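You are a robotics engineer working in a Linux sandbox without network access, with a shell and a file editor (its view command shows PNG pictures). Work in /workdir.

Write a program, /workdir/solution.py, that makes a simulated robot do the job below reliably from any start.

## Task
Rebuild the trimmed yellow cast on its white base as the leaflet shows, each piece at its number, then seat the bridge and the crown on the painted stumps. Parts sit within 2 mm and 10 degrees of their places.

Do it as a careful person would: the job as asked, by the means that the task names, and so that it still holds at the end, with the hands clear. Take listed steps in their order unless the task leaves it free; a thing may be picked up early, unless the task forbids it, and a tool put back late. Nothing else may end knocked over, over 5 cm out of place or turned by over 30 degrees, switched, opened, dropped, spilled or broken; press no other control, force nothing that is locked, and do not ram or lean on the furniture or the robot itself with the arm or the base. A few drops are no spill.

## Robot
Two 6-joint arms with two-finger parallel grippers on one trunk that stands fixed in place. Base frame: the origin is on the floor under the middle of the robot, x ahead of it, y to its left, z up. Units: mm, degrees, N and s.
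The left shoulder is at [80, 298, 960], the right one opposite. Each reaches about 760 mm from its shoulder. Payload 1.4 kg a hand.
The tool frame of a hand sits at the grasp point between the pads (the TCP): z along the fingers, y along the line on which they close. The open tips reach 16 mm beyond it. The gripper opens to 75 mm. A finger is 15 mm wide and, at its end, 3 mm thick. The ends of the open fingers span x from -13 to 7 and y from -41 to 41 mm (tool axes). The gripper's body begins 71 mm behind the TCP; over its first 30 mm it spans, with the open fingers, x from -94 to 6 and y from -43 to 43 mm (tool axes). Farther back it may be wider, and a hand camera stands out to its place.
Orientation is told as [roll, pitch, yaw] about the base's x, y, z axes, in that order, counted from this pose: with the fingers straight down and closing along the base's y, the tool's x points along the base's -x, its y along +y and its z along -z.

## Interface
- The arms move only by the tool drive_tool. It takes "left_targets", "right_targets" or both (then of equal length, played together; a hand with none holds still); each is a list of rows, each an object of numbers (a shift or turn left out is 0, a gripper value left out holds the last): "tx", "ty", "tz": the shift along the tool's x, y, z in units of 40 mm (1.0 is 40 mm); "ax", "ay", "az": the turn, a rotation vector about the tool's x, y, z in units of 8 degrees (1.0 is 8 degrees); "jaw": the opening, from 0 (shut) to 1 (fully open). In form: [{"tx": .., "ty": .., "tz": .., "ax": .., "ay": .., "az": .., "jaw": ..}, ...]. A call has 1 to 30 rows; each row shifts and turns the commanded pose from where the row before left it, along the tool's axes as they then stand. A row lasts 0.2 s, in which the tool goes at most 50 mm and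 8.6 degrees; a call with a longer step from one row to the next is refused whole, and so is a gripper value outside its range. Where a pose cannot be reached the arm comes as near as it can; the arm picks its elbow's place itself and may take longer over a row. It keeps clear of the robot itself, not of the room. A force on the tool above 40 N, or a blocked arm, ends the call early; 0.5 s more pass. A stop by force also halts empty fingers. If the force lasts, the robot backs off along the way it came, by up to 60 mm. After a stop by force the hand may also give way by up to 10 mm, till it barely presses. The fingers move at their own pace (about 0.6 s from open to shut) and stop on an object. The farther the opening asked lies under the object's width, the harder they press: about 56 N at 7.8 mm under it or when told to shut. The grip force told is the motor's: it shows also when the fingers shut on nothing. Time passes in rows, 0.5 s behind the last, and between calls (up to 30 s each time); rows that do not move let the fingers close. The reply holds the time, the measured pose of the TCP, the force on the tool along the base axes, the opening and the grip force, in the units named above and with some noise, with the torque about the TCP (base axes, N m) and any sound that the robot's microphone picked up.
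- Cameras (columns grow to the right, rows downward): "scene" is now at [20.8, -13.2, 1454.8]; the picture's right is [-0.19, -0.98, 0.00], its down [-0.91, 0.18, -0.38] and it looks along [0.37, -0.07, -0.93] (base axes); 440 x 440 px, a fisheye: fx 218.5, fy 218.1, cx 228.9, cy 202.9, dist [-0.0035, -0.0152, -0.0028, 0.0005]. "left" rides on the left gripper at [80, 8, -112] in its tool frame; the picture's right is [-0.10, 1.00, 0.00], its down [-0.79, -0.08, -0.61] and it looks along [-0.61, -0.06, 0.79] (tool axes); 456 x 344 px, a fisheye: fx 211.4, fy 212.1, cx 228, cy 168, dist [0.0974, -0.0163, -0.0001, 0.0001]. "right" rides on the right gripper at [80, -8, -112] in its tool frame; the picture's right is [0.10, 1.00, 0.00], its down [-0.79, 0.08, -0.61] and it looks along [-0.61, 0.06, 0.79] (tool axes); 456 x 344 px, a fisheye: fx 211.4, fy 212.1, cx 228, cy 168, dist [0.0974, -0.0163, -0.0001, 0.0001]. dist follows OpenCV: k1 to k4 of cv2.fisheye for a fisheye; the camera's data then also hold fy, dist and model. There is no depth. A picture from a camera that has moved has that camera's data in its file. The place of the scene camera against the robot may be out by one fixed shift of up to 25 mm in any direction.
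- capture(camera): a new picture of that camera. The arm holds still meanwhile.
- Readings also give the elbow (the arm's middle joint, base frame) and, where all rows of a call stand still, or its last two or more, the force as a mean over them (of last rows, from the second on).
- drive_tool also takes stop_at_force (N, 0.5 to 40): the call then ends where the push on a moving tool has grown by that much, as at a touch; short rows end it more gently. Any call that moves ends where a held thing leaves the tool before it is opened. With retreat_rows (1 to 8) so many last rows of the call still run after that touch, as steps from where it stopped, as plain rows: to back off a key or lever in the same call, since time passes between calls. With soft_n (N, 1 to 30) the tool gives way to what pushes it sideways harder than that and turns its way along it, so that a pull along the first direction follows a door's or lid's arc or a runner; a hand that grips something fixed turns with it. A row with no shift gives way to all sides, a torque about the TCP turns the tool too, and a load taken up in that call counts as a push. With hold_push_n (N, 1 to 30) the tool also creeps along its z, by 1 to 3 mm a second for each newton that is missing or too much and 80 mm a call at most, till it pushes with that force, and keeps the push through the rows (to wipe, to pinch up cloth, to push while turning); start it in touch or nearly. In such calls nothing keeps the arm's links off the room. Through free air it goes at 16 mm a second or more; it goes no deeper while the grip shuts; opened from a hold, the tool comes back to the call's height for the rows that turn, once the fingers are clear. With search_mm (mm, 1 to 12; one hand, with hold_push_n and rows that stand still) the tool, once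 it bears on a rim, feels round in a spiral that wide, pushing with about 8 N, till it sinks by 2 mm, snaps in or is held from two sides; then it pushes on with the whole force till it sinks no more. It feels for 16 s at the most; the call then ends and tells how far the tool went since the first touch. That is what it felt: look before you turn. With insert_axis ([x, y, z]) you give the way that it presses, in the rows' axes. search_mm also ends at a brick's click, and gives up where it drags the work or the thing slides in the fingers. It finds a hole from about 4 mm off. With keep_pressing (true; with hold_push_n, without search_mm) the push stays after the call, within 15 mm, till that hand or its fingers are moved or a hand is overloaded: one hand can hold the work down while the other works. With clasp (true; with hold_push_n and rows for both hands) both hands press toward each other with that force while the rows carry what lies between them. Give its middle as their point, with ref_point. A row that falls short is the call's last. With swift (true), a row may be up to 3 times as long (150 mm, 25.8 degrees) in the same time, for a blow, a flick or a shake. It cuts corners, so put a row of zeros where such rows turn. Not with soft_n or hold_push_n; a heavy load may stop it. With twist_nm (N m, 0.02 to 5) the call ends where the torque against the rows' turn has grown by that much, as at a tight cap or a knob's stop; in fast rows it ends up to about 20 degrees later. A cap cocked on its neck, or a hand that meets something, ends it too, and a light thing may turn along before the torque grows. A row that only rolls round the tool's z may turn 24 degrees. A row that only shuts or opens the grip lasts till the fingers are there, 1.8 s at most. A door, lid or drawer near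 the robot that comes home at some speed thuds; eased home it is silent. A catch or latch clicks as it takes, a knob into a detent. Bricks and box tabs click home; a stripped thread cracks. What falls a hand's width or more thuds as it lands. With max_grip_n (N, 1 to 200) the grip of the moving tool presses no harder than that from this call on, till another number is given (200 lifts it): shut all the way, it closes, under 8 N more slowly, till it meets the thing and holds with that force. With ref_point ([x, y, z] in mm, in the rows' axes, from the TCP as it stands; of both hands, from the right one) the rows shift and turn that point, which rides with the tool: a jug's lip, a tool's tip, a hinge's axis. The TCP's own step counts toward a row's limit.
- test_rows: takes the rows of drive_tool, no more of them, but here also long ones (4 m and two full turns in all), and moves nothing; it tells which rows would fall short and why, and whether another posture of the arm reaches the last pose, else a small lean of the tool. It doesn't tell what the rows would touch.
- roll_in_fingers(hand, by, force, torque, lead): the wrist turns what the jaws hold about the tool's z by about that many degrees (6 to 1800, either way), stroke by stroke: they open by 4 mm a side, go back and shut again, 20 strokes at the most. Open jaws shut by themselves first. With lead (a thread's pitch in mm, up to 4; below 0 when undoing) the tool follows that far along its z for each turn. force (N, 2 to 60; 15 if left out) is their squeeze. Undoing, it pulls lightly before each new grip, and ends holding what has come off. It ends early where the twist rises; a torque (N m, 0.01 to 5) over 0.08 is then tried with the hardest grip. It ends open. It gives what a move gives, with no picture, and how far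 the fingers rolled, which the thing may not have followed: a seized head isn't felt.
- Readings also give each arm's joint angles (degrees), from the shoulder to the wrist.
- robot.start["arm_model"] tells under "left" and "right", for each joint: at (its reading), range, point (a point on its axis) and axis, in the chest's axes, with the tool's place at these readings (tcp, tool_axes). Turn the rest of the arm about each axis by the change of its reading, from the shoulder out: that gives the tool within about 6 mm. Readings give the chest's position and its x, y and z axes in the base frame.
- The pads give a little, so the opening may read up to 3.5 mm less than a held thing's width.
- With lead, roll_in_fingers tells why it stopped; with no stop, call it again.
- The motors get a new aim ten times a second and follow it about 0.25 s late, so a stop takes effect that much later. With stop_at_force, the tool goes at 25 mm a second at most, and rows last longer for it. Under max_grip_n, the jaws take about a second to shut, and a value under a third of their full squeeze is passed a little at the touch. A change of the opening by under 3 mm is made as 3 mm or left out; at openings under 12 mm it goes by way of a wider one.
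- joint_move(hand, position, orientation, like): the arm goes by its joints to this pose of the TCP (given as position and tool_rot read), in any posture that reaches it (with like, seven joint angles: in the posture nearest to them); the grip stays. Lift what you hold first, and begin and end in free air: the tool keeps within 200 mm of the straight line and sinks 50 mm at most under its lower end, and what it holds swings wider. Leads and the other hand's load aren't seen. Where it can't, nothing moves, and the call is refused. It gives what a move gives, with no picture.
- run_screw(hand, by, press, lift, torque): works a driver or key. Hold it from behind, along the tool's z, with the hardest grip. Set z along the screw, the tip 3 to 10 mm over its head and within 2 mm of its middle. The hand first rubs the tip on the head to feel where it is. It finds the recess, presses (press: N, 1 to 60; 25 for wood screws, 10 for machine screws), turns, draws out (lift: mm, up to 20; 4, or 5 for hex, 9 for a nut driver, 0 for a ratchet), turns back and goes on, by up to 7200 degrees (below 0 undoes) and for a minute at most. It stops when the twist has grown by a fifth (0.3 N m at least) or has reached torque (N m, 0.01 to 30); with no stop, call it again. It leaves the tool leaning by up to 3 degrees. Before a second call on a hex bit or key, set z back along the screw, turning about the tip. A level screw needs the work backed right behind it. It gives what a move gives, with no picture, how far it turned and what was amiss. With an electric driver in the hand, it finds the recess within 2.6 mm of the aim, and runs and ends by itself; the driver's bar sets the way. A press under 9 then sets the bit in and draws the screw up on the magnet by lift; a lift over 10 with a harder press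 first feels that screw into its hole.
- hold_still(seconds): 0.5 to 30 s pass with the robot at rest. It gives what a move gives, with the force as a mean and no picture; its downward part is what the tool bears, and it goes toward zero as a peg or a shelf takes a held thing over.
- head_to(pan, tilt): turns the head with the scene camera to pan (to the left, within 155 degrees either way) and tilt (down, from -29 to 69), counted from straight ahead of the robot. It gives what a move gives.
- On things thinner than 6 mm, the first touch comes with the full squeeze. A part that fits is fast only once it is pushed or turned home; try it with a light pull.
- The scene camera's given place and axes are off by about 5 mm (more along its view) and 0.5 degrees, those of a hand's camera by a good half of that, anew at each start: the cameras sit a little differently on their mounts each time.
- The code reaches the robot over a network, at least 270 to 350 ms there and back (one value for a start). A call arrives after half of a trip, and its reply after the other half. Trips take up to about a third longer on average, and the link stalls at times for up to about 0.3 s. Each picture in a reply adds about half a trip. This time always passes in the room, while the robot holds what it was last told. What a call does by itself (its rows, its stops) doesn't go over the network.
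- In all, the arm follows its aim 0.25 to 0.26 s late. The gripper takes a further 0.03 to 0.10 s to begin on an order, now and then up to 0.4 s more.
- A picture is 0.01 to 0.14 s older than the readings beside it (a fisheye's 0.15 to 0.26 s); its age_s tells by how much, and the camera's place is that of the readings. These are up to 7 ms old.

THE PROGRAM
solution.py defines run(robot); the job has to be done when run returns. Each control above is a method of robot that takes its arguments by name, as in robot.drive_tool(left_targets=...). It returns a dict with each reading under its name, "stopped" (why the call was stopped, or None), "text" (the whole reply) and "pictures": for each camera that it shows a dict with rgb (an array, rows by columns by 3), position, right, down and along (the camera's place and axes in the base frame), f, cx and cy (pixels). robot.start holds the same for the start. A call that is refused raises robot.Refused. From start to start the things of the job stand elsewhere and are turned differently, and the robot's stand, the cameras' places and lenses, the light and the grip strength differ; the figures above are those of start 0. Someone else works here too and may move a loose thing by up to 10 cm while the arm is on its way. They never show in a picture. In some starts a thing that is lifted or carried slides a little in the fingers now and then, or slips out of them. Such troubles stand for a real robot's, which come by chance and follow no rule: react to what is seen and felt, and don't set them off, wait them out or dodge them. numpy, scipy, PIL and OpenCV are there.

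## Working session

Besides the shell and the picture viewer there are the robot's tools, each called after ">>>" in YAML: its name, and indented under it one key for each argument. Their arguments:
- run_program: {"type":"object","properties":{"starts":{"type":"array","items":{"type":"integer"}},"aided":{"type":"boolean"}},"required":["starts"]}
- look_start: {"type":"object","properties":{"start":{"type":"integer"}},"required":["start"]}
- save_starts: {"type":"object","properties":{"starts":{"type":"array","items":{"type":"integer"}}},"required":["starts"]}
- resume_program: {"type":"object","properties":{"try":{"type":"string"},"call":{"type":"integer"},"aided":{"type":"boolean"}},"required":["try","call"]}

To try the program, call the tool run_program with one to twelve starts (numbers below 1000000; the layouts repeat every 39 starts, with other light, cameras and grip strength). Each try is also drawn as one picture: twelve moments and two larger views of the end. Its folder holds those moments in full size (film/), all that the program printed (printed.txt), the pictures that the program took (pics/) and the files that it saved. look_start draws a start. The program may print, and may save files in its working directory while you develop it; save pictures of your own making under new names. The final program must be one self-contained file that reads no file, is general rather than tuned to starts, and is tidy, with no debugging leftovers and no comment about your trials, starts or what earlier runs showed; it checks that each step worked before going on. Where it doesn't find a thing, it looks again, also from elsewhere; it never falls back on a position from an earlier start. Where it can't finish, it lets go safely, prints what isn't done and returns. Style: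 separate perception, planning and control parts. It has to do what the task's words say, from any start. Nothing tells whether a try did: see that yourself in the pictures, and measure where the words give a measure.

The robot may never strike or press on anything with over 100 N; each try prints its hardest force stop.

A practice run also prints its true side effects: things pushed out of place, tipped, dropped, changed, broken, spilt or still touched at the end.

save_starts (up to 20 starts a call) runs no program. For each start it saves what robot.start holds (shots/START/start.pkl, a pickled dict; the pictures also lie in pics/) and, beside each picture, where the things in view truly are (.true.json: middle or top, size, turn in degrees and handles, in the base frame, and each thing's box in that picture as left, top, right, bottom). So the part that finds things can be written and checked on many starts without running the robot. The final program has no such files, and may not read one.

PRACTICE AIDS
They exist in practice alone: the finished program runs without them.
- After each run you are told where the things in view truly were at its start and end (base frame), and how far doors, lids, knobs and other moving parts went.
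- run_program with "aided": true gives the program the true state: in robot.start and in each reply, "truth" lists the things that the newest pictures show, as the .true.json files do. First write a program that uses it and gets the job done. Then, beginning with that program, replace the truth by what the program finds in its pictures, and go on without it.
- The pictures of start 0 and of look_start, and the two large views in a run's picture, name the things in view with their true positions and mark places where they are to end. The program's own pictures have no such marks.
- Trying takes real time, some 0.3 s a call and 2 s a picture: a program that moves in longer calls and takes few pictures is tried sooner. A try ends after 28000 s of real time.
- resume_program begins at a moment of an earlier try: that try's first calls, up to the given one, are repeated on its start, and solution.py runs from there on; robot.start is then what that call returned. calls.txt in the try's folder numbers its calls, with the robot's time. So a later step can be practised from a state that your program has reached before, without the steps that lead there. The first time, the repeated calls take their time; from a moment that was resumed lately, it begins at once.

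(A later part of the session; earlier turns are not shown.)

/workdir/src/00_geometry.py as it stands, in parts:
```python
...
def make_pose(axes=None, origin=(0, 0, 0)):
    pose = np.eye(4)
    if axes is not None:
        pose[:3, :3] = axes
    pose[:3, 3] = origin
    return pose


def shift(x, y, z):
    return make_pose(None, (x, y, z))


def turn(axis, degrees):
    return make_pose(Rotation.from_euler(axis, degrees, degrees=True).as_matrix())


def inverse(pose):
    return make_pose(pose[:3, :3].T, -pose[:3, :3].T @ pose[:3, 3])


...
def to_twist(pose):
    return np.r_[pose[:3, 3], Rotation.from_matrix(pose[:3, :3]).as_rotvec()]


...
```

View /workdir/dev/a.png

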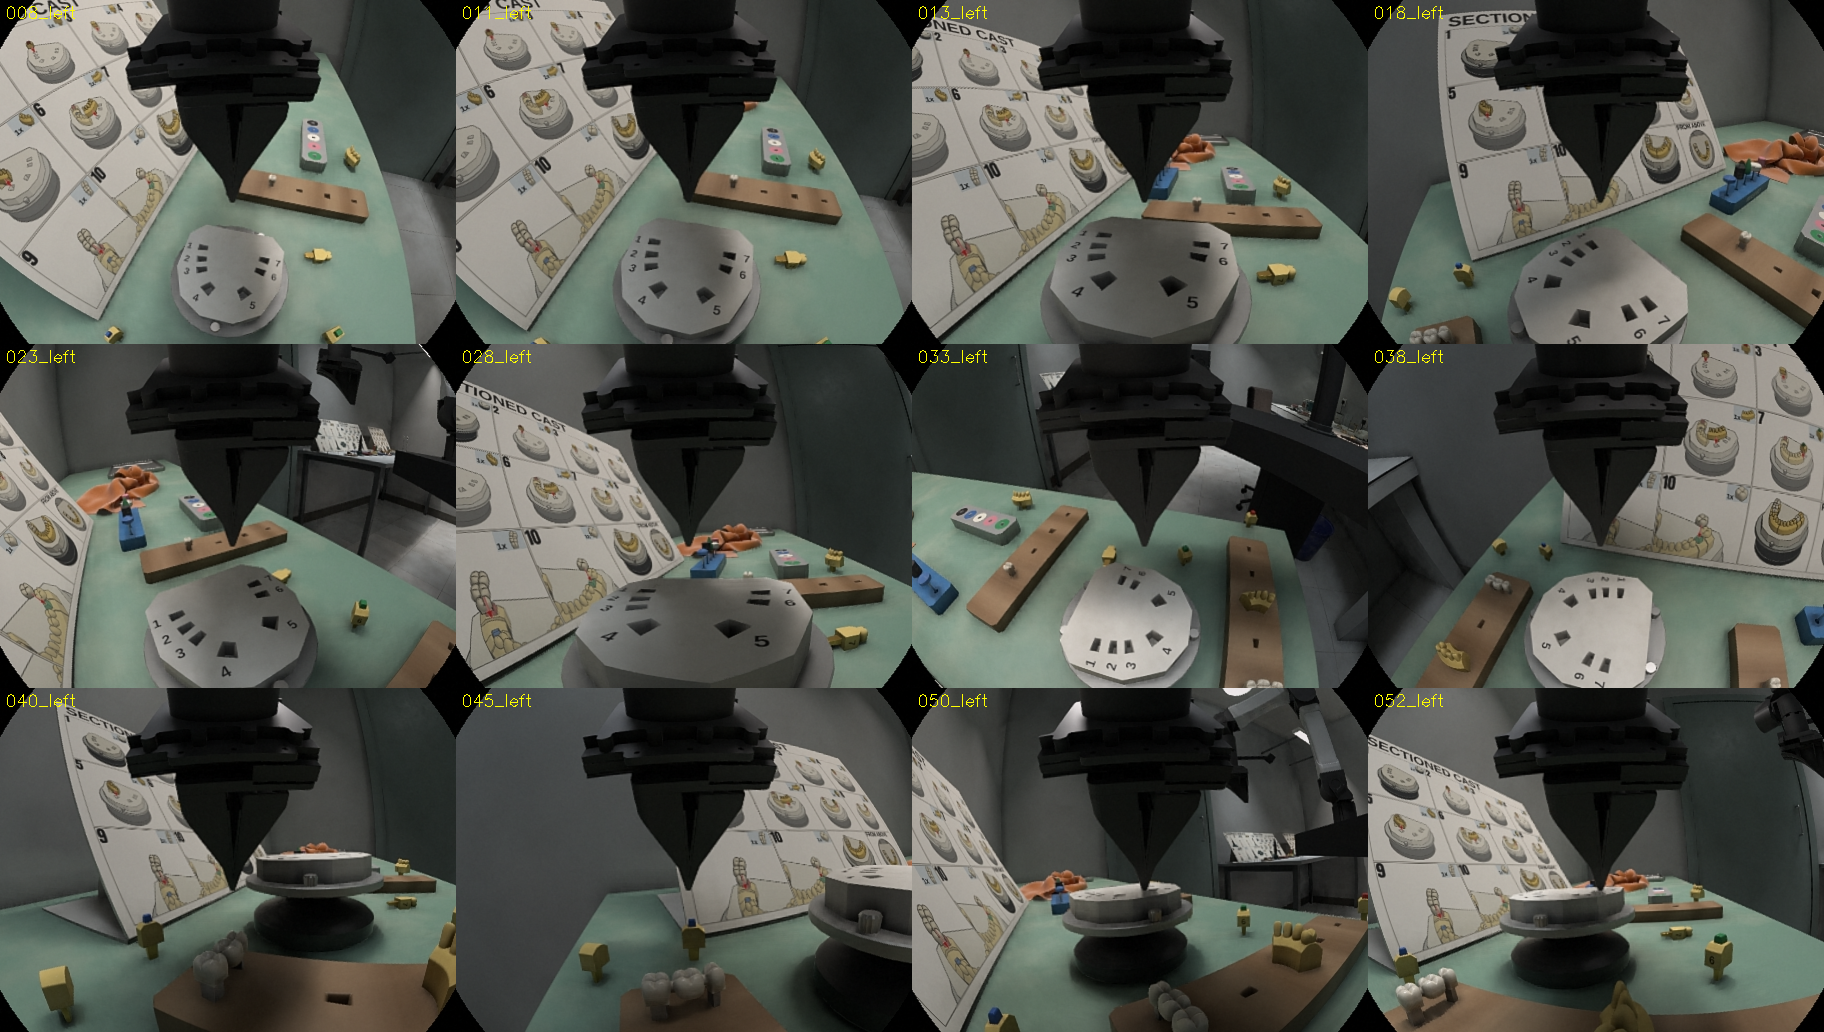

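View /workdir/dev/b.png

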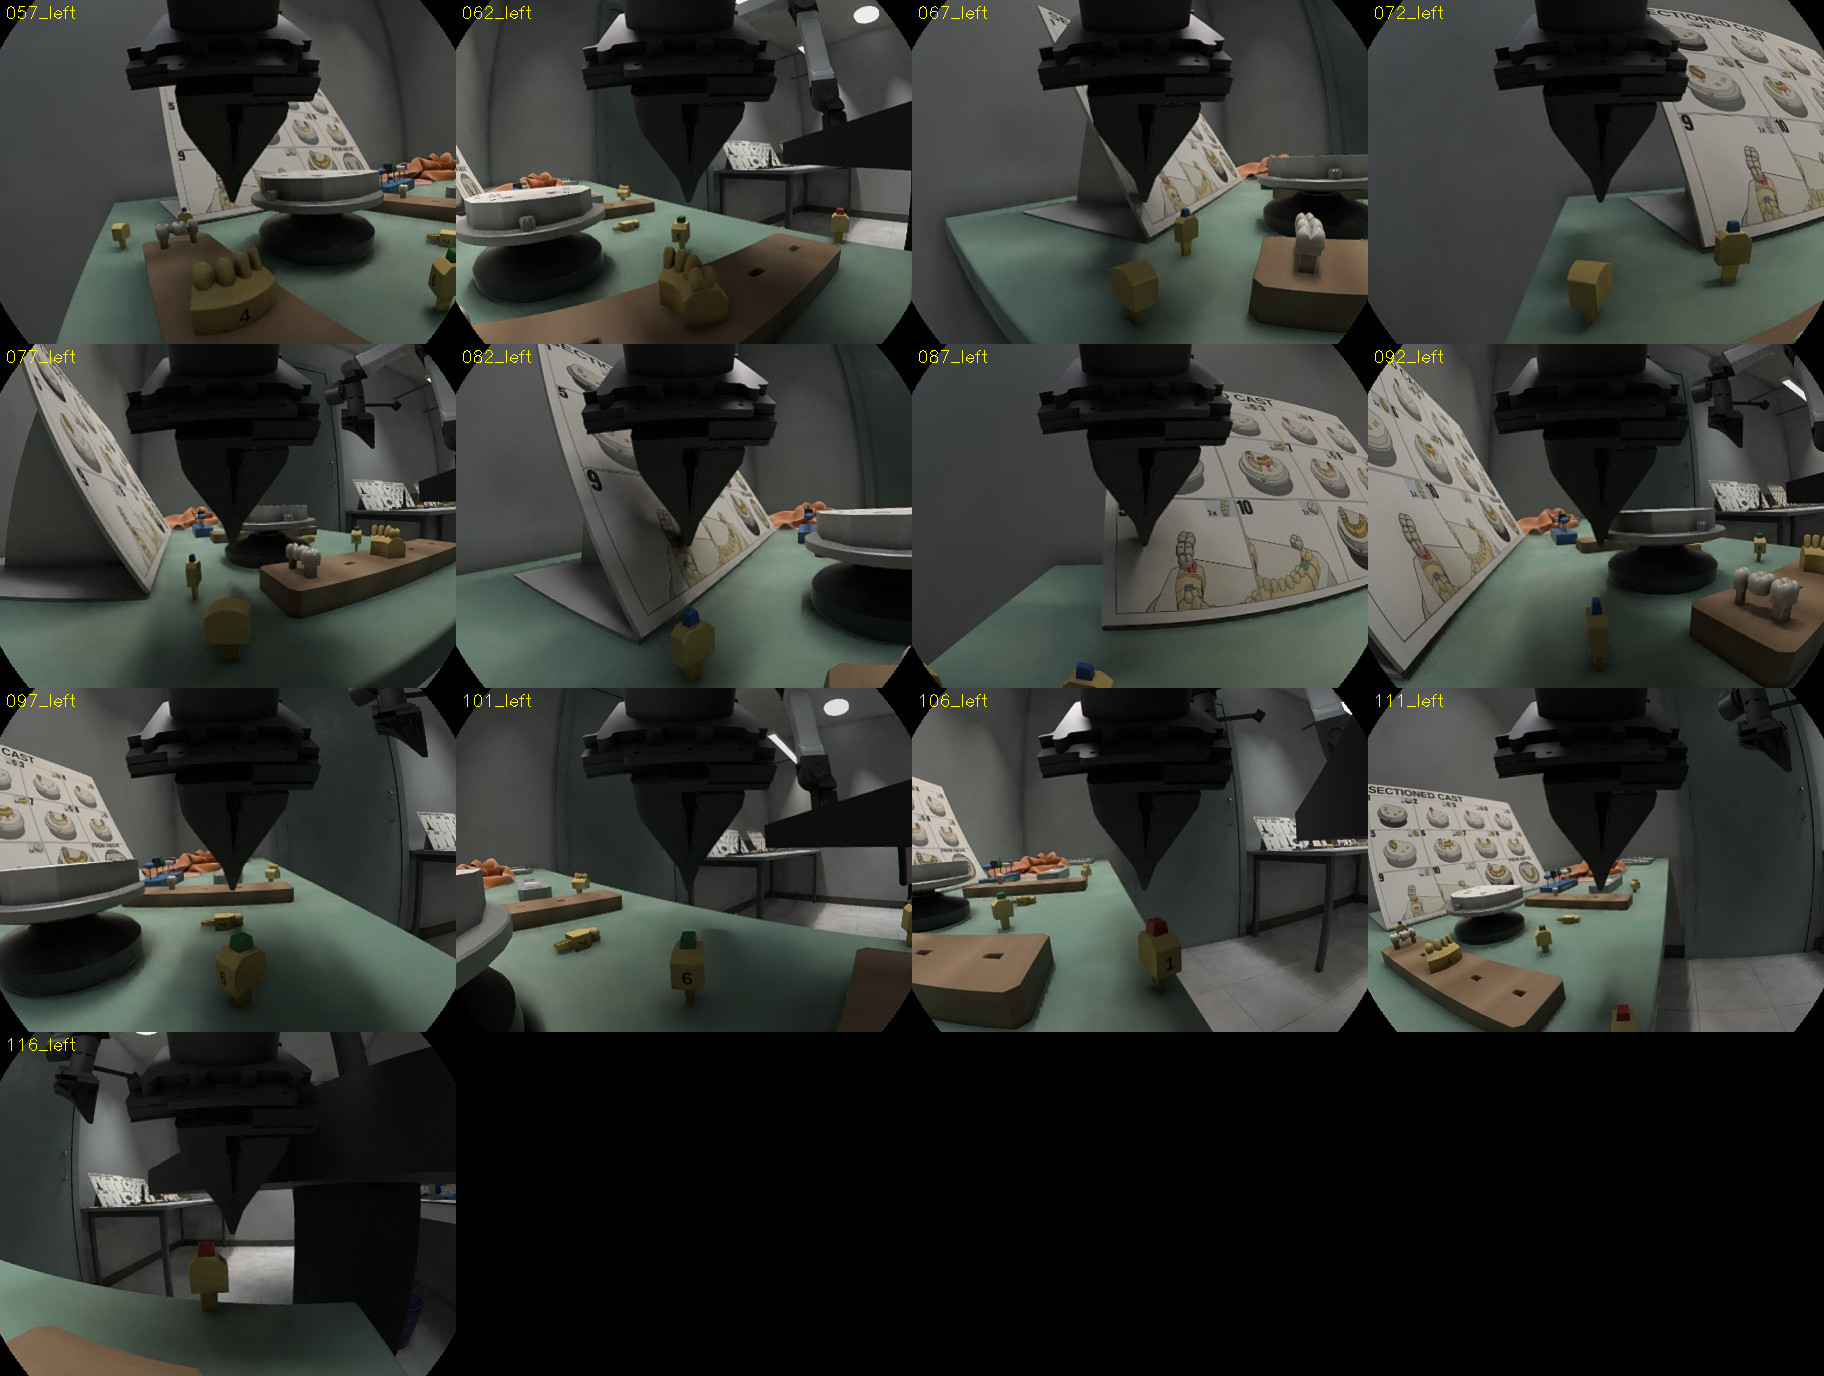

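```bash
cd /workdir; cat > dev/reach.py <<'EOF'
import sys,json,numpy as np
exec(open('src/00_geometry.py').read())
R0=np.diag([-1.,1,-1])
def ik(T,s):
    R=T[...,:3,:3]; W=T[...,:3,3]-R@np.array([44,0,166.3])-np.array([60,-300*s,960])
    a1=np.arctan2(W[...,1],W[...,0]); r=np.hypot(W[...,0],W[...,1])-20
    c,sn=np.cos(a1),np.sin(a1)
    M=R@R0
    M0=c[...,None]*M[...,0,:]+sn[...,None]*M[...,1,:]; M1=-sn[...,None]*M[...,0,:]+c[...,None]*M[...,1,:]; M2=M[...,2,:]
    b=-np.arcsin(np.clip(M1[...,2],-1,1)); a5=np.arctan2(M0[...,2],M2[...,2]); g=np.arctan2(M1[...,0],M1[...,1])
    px=r+74*np.sin(a5); pz=W[...,2]+74*np.cos(a5)
    L1=264;L2=np.hypot(245,60); d=np.hypot(px,pz)
    ce=(d*d-L1*L1-L2*L2)/(2*L1*L2); e=np.arccos(np.clip(ce,-1,1))
    q2=np.arctan2(px,pz)-np.arctan2(L2*np.sin(e),L1+L2*np.cos(e))
    q4=e+np.arctan2(60,245)
    q=np.degrees(np.stack([s*a1,q2,q4,a5-(q2+q4-np.pi/2)+np.pi/2,np.pi/2-s*b,-s*g],-1))
    return q
LO=np.array([-145,-85,26,-84,6,-112]);HI=np.array([170,115,170,84,174,112])
def ok(T,s):
    q=ik(T,s); return ((q>=LO)&(q<=HI)).all(-1)
SOCK=[(-25.49,12.54,185.4),(-23.89,2.18,193.5),(-21.04,-6.49,203.1),(-11.57,-19.51,234.6),(14.63,-16.95,316.2),(23.99,2.22,346.5),(25.60,12.55,-5.4)]
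NAMES=['red die','gap piece','blue die','short front piece','long front piece','green die','molar piece']
def things(s):
    th={}
    for c in ['scene','left','right']:
        for t in json.load(open(f'shots/{s}/pics/000_{c}.true.json'))['things']: th[t['name']]=t
    return th
PH=np.arange(-50,51,10)
def grips():
    return np.array([[turn('y',p)@turn('z',f)@make_pose(R0) for p in PH] for f in (0,180)])
if __name__=='__main__':
  G=grips()
  for s in range(20):
    th=things(s); b=th['white cast base']; B=shift(*b['centre'][:2],794)@turn('z',b['yaw'])
    print('start',s,b['centre'][:2],b['yaw'])
    for k,(x,y,a) in enumerate(SOCK):
        P=B@shift(x,y,0)@turn('z',a+90)
        line='  %d '%(k+1)
        for side in (-1,1):
            m=ok(P@shift(0,0,10)@G,side)&ok(P@shift(0,0,35)@G,side)
            t=th.get(NAMES[k])
            if t is not None and t['tilt']==0:
                Q=shift(*t['centre'][:2],t['foot_top_z'][0]+9)@turn('z',t['yaw'])
                m2=ok(Q@shift(0,0,10)@G,side)&ok(Q@shift(0,0,35)@G,side)
            else: m2=0*m>0
            for f in range(2): line+=''.join('#' if a and b_ else 's' if a else 'p' if b_ else '.' for a,b_ in zip(m[f],m2[f]))+' '
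            line+='| '
        print(line,'' if t is not None and t['tilt']==0 else '?')
EOF
python dev/reach.py | head -170
```

```text
start 0 [465.0, 83.0] -34.0
  1 .ssssssssss sssssssssss | ........... ........sss |  ?
  2 #######sss. ssssssssss. | ........... .......ssss |  
  3 s########pp ########ppp | ........... .......ssss |  
  4 #######p... ........... | .....s#ssss .......s#ss |  
  5 ssssss..... ....ppppppp | ####pppppp. ppppppppp.. |  
  6 sssssss.... ss#####pppp | sss..pppppp ..ppppppppp |  
  7 sssssss.... ssssssss... | sss........ ........... |  ?
start 1 [496.0, -71.0] 134.0
  1 ppppp...... ........... | ##sss...... pppp....... |  
  2 ........... ........... | sssss...... ........... |  ?
  3 ........... ......ppppp | sss##pppppp .pppppppppp |  
  4 pppppp..... .........ss | #####ppppp. #######ppp. |  
  5 pp......... ........sss | ppppppp.... ......sssss |  
  6 .......ssss .........ss | ........... ......sssss |  ?
  7 ........... ........... | ........... .....ssssss |  ?
start 2 [425.0, 16.0] -45.0
  1 .ssssss#### ssss####### | ........... ......s#### |  
  2 sss#######p ss########p | ppppppppp.. ......sssss |  
  3 ####sssss.. ssssssss... | ppppppp.... .....ssssss |  
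  4 ######p.... ........... | ppppppppsss ....sssssss |  
  5 ##ssss..... ........... | s#####ppppp pppppppppp. |  
  6 ######ppp.. sssssss.... | ssss#pppppp ..ppppppppp |  
  7 sssssss.... ssssssss... | sssss...... ........... |  ?
start 3 [523.0, -7.0] -33.0
  1 .pppp...... ...pppp.... | ppppppp.... .......ssss |  
  2 sss.ppppppp s####pppppp | ppp........ .......ssss |  
  3 ssss....... ssssss.pppp | ........... .......ssss |  
  4 ####ppp.... ........... | ppppp###### ppppppp#### |  
  5 sss........ ........... | ssss...pppp .....pppppp |  
  6 ........... .........pp | ssss....... ....ppppppp |  
  7 ........... ........... | sss........ ........... |  ?
start 4 [463.0, 97.0] -54.0
  1 .....ssssss ...ssssssss | ........... ........ss# |  
  2 ppp#sssssss ..sssssssss | ........... ........sss |  
  3 .ssssssssss sssssssssss | ........... ........sss |  ?
  4 ########p.. sssss...... | ........... .......ssss |  
  5 ssssss..... ........... | sss........ .....pppppp |  
  6 ssssss..... ...pppppppp | sss..pppppp ...pppppppp |  
  7 ssssss..... sss........ | sss........ ........... |  ?
start 5 [467.0, 113.0] -132.0
  1 ppppppppppp ppppp##ssss | ........... ....ppppppp |  
  2 ......ppppp .pppp###### | ........... ........... |  
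  3 pppppppp... .....ssssss | p.......... ........... |  
  4 ppppppppp.. ....sssssss | ......pppp. ........p## |  
  5 ssssssss... sssss.....p | ........... ......pp### |  
  6 ssssss..... ...pppppppp | ........... .....pppppp |  
  7 ssssss..... ........... | ........... ........... |  ?
start 6 [459.0, 69.0] -67.0
  1 ppppppppp.. pppp###ssss | ........... ....pppp### |  
  2 pppppssssss ...ssssssss | ........... .......ssss |  
  3 ...ssssssss ..sss###### | .pppppppppp ppppppp###s |  
  4 ########p.. ssssssss... | ...pppppppp .....pp#### |  
  5 ssssss..... ..........p | ssssppppppp sss##pppppp |  
  6 ######pp... ........... | ssss.pppppp ..ppppppppp |  
  7 ssssss..... ........... | ssss....... ........... |  ?
start 7 [542.0, 2.0] -66.0
  1 ........... ........sss | ........... ......pp### |  
  2 ......sssss .....ppp### | ........... ........sss |  
  3 pppp....... ........... | pppppppp... ppppppp.sss |  
  4 ###ppp..... sssss...... | pppppppppp. pppppppp### |  
  5 sss........ ........... | ###pppp.... ........... |  
  6 ss......... ...pppppppp | ###pppp.... pppppp..... |  
  7 ss......... ........... | sss........ ........... |  ?
start 8 [527.0, 87.0] -176.0
  1 ........... .......ssss | ppppp...... ........... |  
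  2 ppppppp.... .......ssss | ........... ........... |  
  3 ........... ......p#### | ..ppppppppp ...pppppppp |  
  4 pppppppp... ......sssss | ..ppppppppp ....ppppppp |  
  5 pp.ssssssss .....ssssss | pppppp..... pppppppp.ss |  
  6 ssssss..... ssss####ppp | ppppppppp.. ppppp....ss |  
  7 ssssss..... ssssss..... | ........... .........ss |  ?
start 9 [469.0, -43.0] 85.0
  1 ####pppppp. .pppppppppp | s#####pppp. ........... |  
  2 ####ppp.... ........... | ######p.... .pppppppp.. |  
  3 sss........ .ss...ppppp | ######pppp. pppppp..... |  
  4 ppppppp.... ........... | s####pppppp pppppppppp. |  
  5 ........... .......ssss | ppp#####sss .....ssssss |  
  6 pppp....... ......sssss | ppppppppppp ppppp.sssss |  
  7 ........... ......sssss | ........... .....ssssss |  ?
start 10 [457.0, 36.0] 45.0
  1 ######ppp.. ........... | #######p... ########pp. |  
  2 ######ppp.. ........... | ssssss..... ss######ppp |  
  3 sssss...... .......pppp | #####pp.... #####...... |  
  4 sss##pppppp ..ppppppppp | sssss...... ....ppppppp |  
  5 ........... ......##### | ####ppppp.. ppp........ |  
  6 ........... .....ssssss | pppppppp... ........... |  
  7 ........... .....ssssss | ........... ........... |  ?
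start 11 [562.0, 95.0] -69.0
  1 ppppp...... .......ssss | ppppp...... ..........s |  
  2 pppppppp... ppppppp#sss | ........... ..........s |  
  3 ppppp####ss pppppppssss | ........... .....pppp## |  
  4 #####ppp... .ssssss.... | ........... ..........s |  
  5 ##ss....... ........... | ........... ........... |  
  6 sss........ ....ppppppp | s.......... ........... |  
  7 sss........ ........... | s.......... ........... |  ?
start 12 [498.0, -54.0] -44.0
  1 ........... .......pppp | pppppppp... ......sssss |  
  2 ppppppppp.. ppppppppp.. | pppp....... ......sssss |  
  3 ###ppp..... sssss...... | ........... ...ppp##### |  
  4 ####ppp.... ........... | .ppp####### pppp####### |  
  5 #ss........ ........... | #####pp.... .p......... |  
  6 pppp....... ........... | #####ppp... ........... |  
  7 ........... ........... | ssss....... ........... |  ?
start 13 [471.0, 55.0] -47.0
  1 pp########s ppp#####sss | ppppppp.... .......ssss |  
  2 p########## p#########s | ........... .......ss## |  
  3 ssssssssss. ssss######p | ppppppp.... .......ssss |  
  4 ######ppp.. ........... | ...pppppppp .....pp#### |  
  5 sssss...... ........... | ####ppp.... ........... |  
  6 #####ppppp. #####ppppp. | ssss....... ....ppppppp |  
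  7 sssss...... sssssss.... | ssss....... ........... |  ?
start 14 [505.0, -21.0] 39.0
  1 ###s....... ........... | #######p... ssssssss... |  
  2 ####ppp.... ........... | ssssss..... sssssss.... |  
  3 ssss....... ........ppp | ssssspppppp ss##ppppppp |  
  4 ###pp...... ........... | #####pppppp pppppppppp. |  
  5 .......sss. .........ss | ssss....... .....pppppp |  
  6 ........... .......ssss | ppppppppp.. ........... |  
  7 ........... .......ssss | ........... ........... |  ?
start 15 [431.0, -61.0] -139.0
  1 ........... .......ssss | pppssssssss ...ssssssss |  
  2 ........... .......ssss | ....sssssss ....sssssss |  ?
  3 ........... ...ppp##### | ppppppp#### pppp######s |  
  4 ppppppp.... ......sssss | .pppppppppp .pppp###### |  
  5 #ssss...... ........... | ppppp...... pppp##sssss |  
  6 ####s...... pppp....... | p#######sss sssssssssss |  
  7 ssss....... ........... | sssssssssss ssssssssss. |  ?
start 16 [460.0, -68.0] 150.0
  1 ........... ........... | ssssss..... ........... |  ?
  2 .......ssss .........ss | ssssss..... ........... |  ?
  3 ........... ........sss | ssssss..... ...pppppppp |  
  4 ppppp...... .......ssss | ########pp. #####ssss.. |  
  5 ........... .......ssss | ........... ....p###### |  
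  6 p.......... .pp........ | ........... ...pp###### |  
  7 ssss....... ssssss..... | ........... .....ssssss |  ?
start 17 [438.0, -61.0] -129.0
  1 ppppp...... .......ssss | .....sss### .ppp####### |  
  2 pppppp..... ppppppp#sss | pppp...ssss .....ssssss |  
  3 ........ppp ......sss## | ppppppppp.. .....ssssss |  
  4 ppppppp.sss ......sssss | ppppppppppp ppppp#####s |  
  5 #ssss...... ........... | ppppp###sss pppssssssss |  
  6 ssss....... .......pppp | sssssssssss ssssssss##p |  
  7 ssss....... ........... | sssssssss.. ssssssss... |  ?
start 18 [451.0, 51.0] -42.0
  1 p#######sss .ssssssssss | ........... .......ssss |  
  2 #########ss ssssssssss. | .....pppppp .......#### |  
  3 sssssssss.. sssss###ppp | ........... ......sss## |  
  4 #######pppp pppppppp... | pppppp.ssss ......sssss |  
  5 ####ss..... ........... | #####pppp.. ppppppppp.. |  
  6 ######pp... #######.... | ssss....... ...pppppppp |  
  7 sssssss.... ssssssss... | ssss....... ........... |  ?
start 19 [458.0, -67.0] -149.0
  1 ........... .......ssss | pp#####ssss ...ssssssss |  
  2 pppp....... .......ssss | pppssssssss pppp#ssssss |  
  3 pppppp..... ppppp..ssss | pppp#####ss .....ssssss |  
  4 ppppppp.... .......ssss | .pppppppppp ppppp###### |  
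  5 #sss....... ssss....... | ppppppp.... ppppsssssss |  
  6 ssss....... ........ppp | .p######### pp######### |  
  7 ssss....... ........... | .ssssssssss sssssssssss |  ?
```

```bash
cd /workdir; cat dev/exp_fr.py; cat dev/fr_an.py; cat dev/base_fit.py; cat dev/arm_fit4.py; diff <(cat dev/lib0.py) runs/008_start2/solution.py | head -60
```

```text
def run(robot):
    r=Arm(robot,'right');r.go([250,-380,960],rpy2R([0,0,0]));h='left';a=Arm(robot,h);K=Kin(robot.start,h);log=[]
    q0=K.ik(np.array([400.,-10,870]),rpy2R([0,-20,-30]))[0]
    a.go(*K.fk(q0)[:2],jaw=0); a.go(*K.fk(q0)[:2],minrows=5)
    def play(qs,tag):
        rows=[]
        for q in qs:
            p,R=K.fk(q)[:2]; rows+=rows_to(a.p,a.R,p,R,step=49); a.p,a.R=p,R
        rep=robot.drive_tool(left_targets=rows)
        log.append(dict(tag=tag,qc=np.array(qs[-1]),rep={k:v for k,v in rep.items() if k.startswith('left')}))
    I=np.eye(6)
    for j in range(6):
        play([q0+I[j]*-3]*3+[q0-I[j]*1.5,q0,q0],('init',j))
        for d in np.r_[np.arange(0.1,1.6,0.1),np.arange(1.2,-2.1,-0.2)]: play([q0+I[j]*d],('ramp',j,d))
        play([q0]*2,('end',j))
    rng=np.random.default_rng(0)
    for k in range(12):
        d=rng.uniform(-.5,.5,6); q=q0+d; u=np.array([1,2,2,2,2,2.])*1.5
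        play([q-u]*3+[q-u*f for f in(.8,.6,.4,.2,0,0,0)],('approach',k))
    for k in range(12):
        d=rng.uniform(-.5,.5,6); q=q0+d; u=np.array([.3,.9,-.75,.55,.45,.45])
        play([q+u*f*(-1)**i for i,f in enumerate(np.linspace(2.5,0.6,20))]+[q,q],('dither',k))
    for k in range(12):
        d=rng.uniform(-.5,.5,6); q=q0+d; u=np.array([.3,.9,-.75,.55,.45,.45])
        play([q+u*f*(-1)**(i//2) for i,f in enumerate(np.linspace(2.5,0.6,24))]+[q,q],('dither2',k))
    pickle.dump(dict(log=log,start=robot.start,q0=q0),open('log.pkl','wb'))
import sys; sys.path.insert(0,'dev')
from lib0 import *
from scipy.optimize import least_squares
np.set_printoptions(suppress=True,precision=2,linewidth=220)
def qest(K,rep,h):
    q=joints(rep,h);p,R=pose(rep,h);el=np.array(rep[h+'_elbow'])
    def r(x):
        t,Q,P,A=K.fk(x)
        return np.r_[(t-p)/0.1,np.degrees(Rot.from_matrix(Q@R.T).as_rotvec())/0.05,(x-q)/0.04]
    return least_squares(r,q).x
if __name__=='__main__':
  for f in sys.argv[1:]:
    D=pickle.load(open(f,'rb'));K=Kin(D['start'],'left');q0=D['q0']
    for l in D['log']: l['q']=qest(K,l['rep'],'left')
    for j in range(6):
        L=[l for l in D['log'] if l['tag'][0] in('ramp','init') and l['tag'][1]==j]
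        if j==0: print('c',np.array([l['qc'][j]-q0[j] for l in L]))
        print(j,np.array([l['q'][j]-q0[j] for l in L]))
    for t in('approach','dither','dither2'):
        L=[l for l in D['log'] if l['tag'][0]==t]
        e=np.array([l['q']-l['qc'] for l in L]); ep=np.array([K.fk(l['q'])[0]-K.fk(l['qc'])[0] for l in L])
        print(t,e.mean(0),e.std(0),ep.mean(0),ep.std(0))
import sys; sys.path.insert(0,'dev')
import pickle
from vis0 import *
from scipy.optimize import least_squares
np.set_printoptions(suppress=True,precision=2,linewidth=170)
logs={s:pickle.load(open(f'runs/007_start{s}/log.pkl','rb'))['log'] for s in (2,10,18)}
V=[dict(s=s,i=i,T=T,v=v,pic=logs[s][i]['pic']) for s,i,T,v in pickle.load(open('dev/init_views.pkl','rb'))]
half=np.array([(31,36.3),(42,25),(42,-7),(34.5,-23.5),(24,-35),(11,-40)],float)
S=np.array([(-26.2,13.5,180,8,4.7,3.6),(-24.7,3.3,190,8,4.7,3.6),(-22,-5.1,200,8,4.7,3.6),(-12.7,-18.3,235,8,8,5.5),(14.5,-16.5,310,8,8,5.5),(23.9,2.4,349,8,4.7,3.6),(25.7,12.9,0,8,4.7,3.6)])
def verts(x):
    h=x[:12].reshape(6,2); S=x[12:].reshape(7,6)
    P=[np.vstack([h[::-1],h*[-1,1]])]
    for cx,cy,a,L,wo,wi in S:
        a=np.radians(a); r=np.array([np.cos(a),np.sin(a)]);t=np.array([-r[1],r[0]])
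        P.append(np.array([r*L/2-t*wo/2,r*L/2+t*wo/2,-r*L/2+t*wi/2,-r*L/2-t*wi/2])+[cx,cy])
    return P
x=np.r_[half.ravel(),S.ravel()]
def samples(x):
    P=verts(x); o=0; I=[];J=[];F=[];K=[]
    for k,p in enumerate(P):
        n=len(p)
        for a in range(n):
            L=np.linalg.norm(p[a]-p[(a+1)%n]); m=max(1,int((L-2.4)/(1.5 if k==0 else 0.8))+1)
            for f in (np.arange(m)-(m-1)/2)*(1.5 if k==0 else 0.8)/L+0.5: I.append(o+a);J.append(o+(a+1)%n);F.append(f);K.append(k)
        o+=n
    return map(np.array,(I,J,F,K))
I,J,F,K=samples(x)
def pts(x):
    W=np.c_[np.vstack(verts(x)),np.zeros(12+28)]
    return W[I]+F[:,None]*(W[J]-W[I]),(W[J]-W[I])/np.linalg.norm(W[J]-W[I],axis=1)[:,None]
def measure(v,P,Tn,rad):
    pic=v['pic'];u=proj(pic,app(v['T'],P));t=proj(pic,app(v['T'],P+0.1*Tn))-u;t/=np.linalg.norm(t,axis=1)[:,None]
    n=np.c_[-t[:,1],t[:,0]]
    s=np.arange(-rad-1,rad+1.01,0.25)
    uv=(u[:,None]+s[None,:,None]*n[:,None]).astype(np.float32)
    if 'f' not in v: v['f']=pic['rgb'].astype(np.float32)
    pr=cv2.remap(v['f'],uv[...,0],uv[...,1],cv2.INTER_CUBIC)
    d=pr[:,4:]-pr[:,:-4]; s=s[2:-2]
    g=np.where((K>0)[:,None],np.maximum(d.mean(2),0),np.sqrt((d**2).mean(2)))
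    pk=(g[:,1:-1]>g[:,:-2])&(g[:,1:-1]>=g[:,2:])
    sc=pk*np.sqrt(g[:,1:-1])*np.exp(-0.5*(s[1:-1]/(rad*.6))**2)
    k=sc.argmax(1)+1;r=np.arange(len(k));a,b,c=g[r,k-1],g[r,k],g[r,k+1]
    off=s[k]+0.25*0.5*(a-c)/(a-2*b+c-1e-6)
    w=np.clip((b-3)/10,0,1)*(sc.max(1)>0)*(u[:,1]>4)*(u[:,0]>4)*(u[:,0]<451)*(pr.mean(2).max(1)>45)*(np.where(K==0,pr.mean(2).min(1)>40,1))
    return u+off[:,None]*n,n,w
def jac(v,P,n):
    pic=v['pic'];u0=proj(pic,app(v['T'],P))
    return u0,np.stack([((proj(pic,app(v['T']@se3(e),P))-u0)*n).sum(1)/1e-4 for e in np.eye(6)*1e-4],1)
for it,rad in enumerate([5,3,2,1.5,1.5,1.5,1.5]):
    P,Tn=pts(x); dP=[(pts(x+e)[0]-P)/1e-3 for e in np.eye(len(x))*1e-3]
    H=np.eye(len(x))*1e-1;g=np.zeros(len(x));rs=[]
    for v in V:
        for sub in range(2):
            m,n,w0=measure(v,P,Tn,rad)
            for _ in range(3):
                u,Jp=jac(v,P,n); r=((m-u)*n).sum(1); w=w0/(1+(r/(0.2*rad))**2)
                A=Jp.T@(w[:,None]*Jp)+np.diag([1e-3]*3+[10]*3); v['T']=v['T']@se3(np.linalg.solve(A,Jp.T@(w*r)))
        v['rms']=np.sqrt((w*r*r).sum()/w.sum()); v['in']=((abs(r)<0.5)*(w0>0.3)).mean()
        u,Jp=jac(v,P,n); r=((m-u)*n).sum(1)
        G=np.stack([((proj(v['pic'],app(v['T'],P+e))-u)*n).sum(1)/1e-3 for e in np.eye(3)*1e-3],1)
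        Jx=np.stack([(G*d).sum(1) for d in dP],1)
        if it>0 and v['in']<0.45: continue
        Bm=Jx.T@(w[:,None]*Jp); H+=Jx.T@(w[:,None]*Jx)-Bm@np.linalg.solve(A,Bm.T); g+=Jx.T@(w*r)-Bm@np.linalg.solve(A,Jp.T@(w*r))
    for k in (1,2): H[k,k]+=1e5
    x=x+np.linalg.solve(H,g)
    print(it,np.percentile([v['rms'] for v in V],[10,50,90]),np.percentile([v['in'] for v in V],[2,10,50,90]))
print(x[:12].reshape(6,2));print(x[12:].reshape(7,6))
pickle.dump((x,[(v['s'],v['i'],v['T'],v['in']) for v in V]),open('dev/base_views.pkl','wb'))
acc=0;ws=0
for v in V:
    C=inv(v['T'])[:3,3];d=np.linalg.norm(C)
    if v['in']>0.7 and C[2]/d>0.75 and d<150:
        o=ortho(v['pic'],v['T'],52,0.1).astype(np.float32).mean(2); ok=(o>0)*1.; o/=np.median(o[400:600,400:600]); acc=acc+o;ws=ws+ok
im=np.clip(acc/(ws+1e-3)*210,0,255).astype(np.uint8); im=cv2.cvtColor(im,cv2.COLOR_GRAY2BGR)
for p in verts(x): cv2.polylines(im,[np.int32(np.c_[(p[:,0]+52)*10-.5,(52-p[:,1])*10-.5]*16)],True,(0,0,255),1,cv2.LINE_AA,4)
cv2.imwrite('dev/a.png',im); np.save('dev/base_mean.npy',acc/(ws+1e-3))
import sys; sys.path.insert(0,'dev')
from arm_fit2 import *
rowsim=[]
for key,(K,M,rows) in data.items():
    Q=np.array([r['q'] for r in rows]);Qc=np.array([r['qc'] for r in rows]);Tcb=np.array([r['Tcb'] for r in rows]);tau=grav(K,Q)
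    sw=np.array([r['sweep'] for r in rows]); Qm=Q.mean(0)
    def model(x):
        q=Q+x[:6]+x[6:12]*np.tanh((Qc-Q)/0.2)
        Mt=M@se3(x[12:18]*[1,1,1,.01745,.01745,.01745])
        B=truth[key[0]]@se3(np.r_[x[18:21],0,0,x[21]*.01745])
        Tm=Tcb.copy();Tm[:,:3,3]*=0.982
        return q,Mt,B,Tm
    def res(x):
        q,Mt,B,Tm=model(x)
        E=np.linalg.inv(B)@fkv(K,q)[0]@Mt@Tm
        e=np.c_[E[:,:3,3],np.degrees(Rot.from_matrix(E[:,:3,:3]).as_rotvec())]
        return np.r_[(e/[.3,.3,.3,.2,.2,.2]).ravel(),x/np.r_[[3]*6,[1]*6,[3]*3,[.5]*3,.3,5,.1,.3]]
    x=least_squares(res,np.zeros(22),loss='soft_l1').x
    q,Mt,B,Tm=model(x)
    Tt=B@np.linalg.inv(Tm)@inv(Mt)
    # residual as a turn of joint 5 alone
    T,P,A=fkv(K,q); d5=[]
    for i in range(len(Q)):
        E=B@np.linalg.inv(Tm[i])@np.linalg.inv(T[i]@Mt); b=B[:3,3]; dp=app(E,b)-b
        J=np.cross(A[i,3],b-P[i,3]); d5.append(np.degrees(J@dp/(J@J)))
    d5=np.array(d5)+x[3]
    ims=[]
    for name,xs in [('q5',Q[:,3]),('tau5',tau[:,3]),('qc-q 5',(Qc-Q)[:,3]),('idx',np.arange(len(Q))),('q2',Q[:,1]),('q4',Q[:,2])]:
        im=np.full((200,300,3),255,np.uint8)
        for a,b,w in zip(xs,d5,sw): cv2.circle(im,(int(10+280*(a-xs.min())/np.ptp(xs)),int(190-170*(b-d5.min())/np.ptp(d5))),2,(0,0,0) if w<0 else (0,0,255),-1)
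        cv2.putText(im,f'{key} {name} {xs.min():.1f}..{xs.max():.1f} y {d5.min():.1f}..{d5.max():.1f}',(2,12),0,0.37,(200,0,0),1); im[:,-1]=0;im[-1]=0
        ims.append(im)
    rowsim.append(np.hstack(ims))
cv2.imwrite('dev/a.png',np.vstack(rowsim))
29c29
<         print(s.h,'cmd',s.p.round(1),R2rpy(R).round(1),'err',(q-s.p).round(1),np.degrees(Rot.from_matrix(Q@R.T).as_rotvec()).round(1),s.rep['stopped'],s.rep[s.h+'_contact_force'],s.rep[s.h+'_joint angles'])
---
>         if s.rep["stopped"]: print(s.rep["stopped"])
63a64,89
> def run(robot):
>     h='left';a=Arm(robot,h);K=Kin(robot.start,h);log=[]
>     q0=K.ik(np.array([480.,230,850]),rpy2R([0,-20,10]))[0]
>     a.go(*K.fk(q0)[:2],jaw=0); a.go(*K.fk(q0)[:2],minrows=5)
>     def play(qs,tag):
>         rows=[]
>         for q in qs:
>             p,R=K.fk(q)[:2]; rows+=rows_to(a.p,a.R,p,R); a.p,a.R=p,R
>         rep=robot.drive_tool(left_targets=rows)
>         log.append(dict(tag=tag,qc=np.array(qs[-1]),rep={k:v for k,v in rep.items() if k.startswith('left')}))
>     I=np.eye(6)
>     for j in range(6):
>         play([q0+I[j]*-3]*3+[q0-I[j]*1.5,q0,q0],('init',j))
>         for d in np.r_[np.arange(0.1,1.6,0.1),np.arange(1.2,-2.1,-0.2)]: play([q0+I[j]*d],('ramp',j,d))
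>         play([q0]*2,('end',j))
>     rng=np.random.default_rng(0)
>     for k in range(12):
>         d=rng.uniform(-.5,.5,6); q=q0+d; u=np.array([1,2,2,2,2,2.])*1.5
>         play([q-u]*3+[q-u*f for f in(.8,.6,.4,.2,0,0,0)],('approach',k))
>     for k in range(12):
>         d=rng.uniform(-.5,.5,6); q=q0+d; u=np.array([.3,.9,.75,.55,.45,.45])
>         play([q+u*f*(-1)**i for i,f in enumerate(np.linspace(3.5,0.6,20))]+[q,q],('dither',k))
>     for k in range(12):
>         d=rng.uniform(-.5,.5,6); q=q0+d; u=np.array([.3,.9,.75,.55,.45,.45])
>         play([q+u*f*(-1)**(i//2) for i,f in enumerate(np.linspace(2.5,0.6,24))]+[q,q],('dither2',k))
>     pickle.dump(dict(log=log,start=robot.start,q0=q0),open('log.pkl','wb'))
```

```bash
cd /workdir; cat > src/10_kinematics.py <<'EOF'


# ======================================================================================
# The arms: six joints, in degrees, from the shoulder out.
# ======================================================================================

FINGERS_DOWN = make_pose(np.diag([-1.0, 1.0, -1.0]))


def rotations(axis, radians):
    """A stack of rotation matrices about the x (0), y (1) or z (2) axis."""
    i, j = (axis + 1) % 3, (axis + 2) % 3
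    stack = np.zeros(np.shape(radians) + (3, 3))
    stack[..., axis, axis] = 1
    stack[..., i, i] = stack[..., j, j] = np.cos(radians)
    stack[..., j, i] = np.sin(radians)
    stack[..., i, j] = -stack[..., j, i]
    return stack


class Kinematics:
    UPPER_ARM, FOREARM, ELBOW_OFFSET, WRIST, SHOULDER_OFFSET = 264.0, 245.0, 60.0, 74.0, 20.0
    WRIST_TO_TOOL = np.array([44.0, 0.0, 166.3])
    LOW = np.array([-140.0, -80.0, 22.0, -85.0, 6.0, -115.0])
    HIGH = np.array([165.0, 112.0, 170.0, 85.0, 174.0, 115.0])

    def __init__(self, hand):
        self.side = 1.0 if hand == "right" else -1.0
        self.root = np.array([60.0, -300.0 * self.side, 960.0])

    def chain(self, joints):
        """The shoulder, the elbow, the forearm's end, the wrist and the tool's pose."""
        q = np.radians(np.moveaxis(np.asarray(joints, float), -1, 0))
        swing = rotations(2, self.side * q[0])
        fore = q[1] + q[2] - np.pi / 2
        hand = swing @ rotations(1, fore + q[3] - np.pi / 2)
        shoulder = self.root + swing @ [self.SHOULDER_OFFSET, 0, 0]
        elbow = shoulder + swing @ rotations(1, q[1]) @ [0, 0, self.UPPER_ARM]
        end = elbow + swing @ rotations(1, fore) @ [self.FOREARM, 0, self.ELBOW_OFFSET]
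        wrist = end + hand @ [0, 0, -self.WRIST]
        pose = np.zeros(wrist.shape[:-1] + (4, 4))
        pose[..., :3, :3] = (hand @ rotations(0, -self.side * (q[4] - np.pi / 2))
                             @ rotations(2, -self.side * q[5]) @ FINGERS_DOWN[:3, :3])
        pose[..., :3, 3] = wrist + pose[..., :3, :3] @ self.WRIST_TO_TOOL
        pose[..., 3, 3] = 1
        return shoulder, elbow, end, wrist, pose

    def forward(self, joints):
        return self.chain(joints)[-1]

    def solve(self, poses):
        """The joints for tool poses; out of reach, the elbow's angle is under its limit."""
        axes = poses[..., :3, :3]
        wrist = poses[..., :3, 3] - axes @ self.WRIST_TO_TOOL - self.root
        swing = np.arctan2(wrist[..., 1], wrist[..., 0])
        local = rotations(2, -swing) @ axes @ FINGERS_DOWN[:3, :3]
        pitch = np.arctan2(local[..., 0, 2], local[..., 2, 2])
        roll = -np.arcsin(np.clip(local[..., 1, 2], -1, 1))
        spin = np.arctan2(local[..., 1, 0], local[..., 1, 1])
        out = np.hypot(wrist[..., 0], wrist[..., 1]) - self.SHOULDER_OFFSET + self.WRIST * np.sin(pitch)
        up = wrist[..., 2] + self.WRIST * np.cos(pitch)
        upper, fore = self.UPPER_ARM, np.hypot(self.FOREARM, self.ELBOW_OFFSET)
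        bend = np.arccos(np.clip((out ** 2 + up ** 2 - upper ** 2 - fore ** 2) / (2 * upper * fore), -1, 1))
        lift = np.arctan2(out, up) - np.arctan2(fore * np.sin(bend), upper + fore * np.cos(bend))
        elbow = bend + np.arctan2(self.ELBOW_OFFSET, self.FOREARM)
        return np.degrees(np.stack([self.side * swing, lift, elbow, pitch - lift - elbow + np.pi,
                                    np.pi / 2 - self.side * roll, -self.side * spin], -1))

    def margin(self, joints):
        """How many degrees the tightest joint has left."""
        return np.minimum(joints - self.LOW, self.HIGH - joints).min(-1)

    def jacobian(self, joints, tool_point=(0, 0, 0)):
        """The shift (mm) of a point of the tool and its turn (degrees) for a degree of each joint."""
        poses = self.forward(joints + np.vstack([np.zeros(6), 0.01 * np.eye(6)]))
        points = poses[:, :3, :3] @ np.asarray(tool_point, float) + poses[:, :3, 3]
        turns = Rotation.from_matrix(poses[1:, :3, :3] @ poses[0, :3, :3].T).as_rotvec(degrees=True)
        return np.c_[points[1:] - points[0], turns].T / 0.01
EOF
cat > dev/exp_rep.py <<'EOF'
import pickle
def rowof(a,b,jaw=None):
    t=to_twist(inverse(a)@b); r=dict(zip(('tx','ty','tz','ax','ay','az'),map(float,np.r_[t[:3]/40,np.degrees(t[3:])/8])))
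    if jaw is not None: r['jaw']=jaw
    return r
def rd(rep,h): return make_pose(Rotation.from_euler('xyz',rep[h+'_tool_rot'],degrees=True).as_matrix()@FINGERS_DOWN[:3,:3],rep[h+'_position'])
def run(robot):
    H=('left','right');K={h:Kinematics(h) for h in H};log=[];cmd={};q0={}
    def play(qs,tag):
        kw={}
        for h in H:
            rows=[]
            for q in qs[h]:
                T=K[h].forward(q); rows.append(rowof(cmd[h],T,0.)); cmd[h]=T
            kw[h+'_targets']=rows
        rep=robot.drive_tool(**kw)
        q={h:K[h].solve(rd(rep,h)) for h in H}
        log.append(dict(tag=tag,qc={h:np.array(qs[h][-1]) for h in H},q=q,t=rep['time'],rep={k:v for k,v in rep.items() if k.startswith(('left','right'))}))
        return q
    rng=np.random.default_rng(0)
    band=np.array([.3,.9,.75,.55,.45,.45])
    for pi,(pos,rot) in enumerate([((430,260,900),(0,-15,0)),((400,180,900),(0,-45,-20))]):
        for h in H:
            s=1 if h=='left' else -1
            p=[pos[0]-(0 if h=='left' else -40),pos[1]*s,pos[2]];r=[rot[0],rot[1],rot[2]*s]
            rep=robot.joint_move(hand=h,position=p,orientation=r)
            print(rep['text'][:600])
            cmd[h]=shift(*p)@turn('z',r[2])@turn('y',r[1])@FINGERS_DOWN; q0[h]=K[h].solve(cmd[h]); print(q0[h].round(1))
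        play({h:[q0[h]]*3 for h in H},('start',pi))
        for sg in (1,-1):
          u=sg*np.array([1,1,-1,1,1,1])
          for n in (1,2,4):
            for k in range(8):
                qs={}
                for h in H:
                    q=q0[h]+rng.uniform(-.4,.4,6); a=q-u*(band*2+1.0)
                    qs[h]=[a]*3+[a+(q-a)*(i+1)/n for i in range(n)]+[q]
                play(qs,('kick',pi,sg,n,k))
        for j in (0,3,4):
          for amp in (0.6,1.2):
            for k in range(8):
                qs={}
                for h in H:
                    q=q0[h].copy(); q[j]+=rng.uniform(-.4,.4); a=q.copy(); a[j]-=2*band[j]+amp
                    qs[h]=[a]*2+[q]*2
                play(qs,('one',pi,j,amp,k))
    pickle.dump(dict(log=log),open('log.pkl','wb'))
EOF
cat src/00_geometry.py src/10_kinematics.py dev/exp_rep.py > solution.py
python - <<'EOF'
exec(open('/workdir/solution.py').read())
import pickle
st=pickle.load(open('/workdir/shots/0/start.pkl','rb'))
for h in ('left','right'):
    K=Kinematics(h); q=np.array(st[h+'_joint angles'])[[0,1,3,4,5,6]]
    print(K.forward(q)[:3,3],st[h+'_position'],K.solve(rd(st,h)),q,K.chain(q)[1],st[h+'_elbow'])
    print(K.jacobian(q).round(2))
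EOF
```

```text
[285.11882268 271.09901905 976.35817917] [285.1, 271.3, 976.4] [  5.87167275  -0.54484001 105.92772007  74.37790775  89.62214063
   5.77176341] [  5.9  -0.5 105.9  74.4  89.6   5.8] [  77.60245465  298.18096326 1223.98994769] [77.9, 298.0, 1224.1]
[[-0.5   0.28 -4.3  -4.17  0.3  -0.  ]
 [-3.93 -0.03  0.44  0.43  2.89 -0.77]
 [ 0.   -3.61 -3.65  0.75 -0.1   0.01]
 [ 0.    0.1   0.1   0.1   0.99 -0.  ]
 [ 0.    0.99  0.99  0.99 -0.1   0.01]
 [-1.   -0.   -0.   -0.    0.    1.  ]]
[266.03849389 -55.05650566 977.95870514] [265.9, -54.8, 978.0] [44.2450304  16.87602784 85.61679973 77.16278064 89.49860499 43.9470609 ] [44.2 16.9 85.6 77.2 89.5 43.9] [ 129.35778853 -232.55249782 1212.59878619] [128.9, -232.1, 1213.0]
[[-4.28  0.22 -2.94 -3.01  2.02 -0.  ]
 [ 3.6   0.22 -2.86 -2.92 -2.08  0.77]
 [ 0.   -5.21 -3.87  0.53 -0.56  0.01]
 [ 0.   -0.7  -0.7  -0.7  -0.72 -0.  ]
 [ 0.    0.72  0.72  0.72 -0.7   0.01]
 [ 1.   -0.   -0.   -0.   -0.01 -1.  ]]
```

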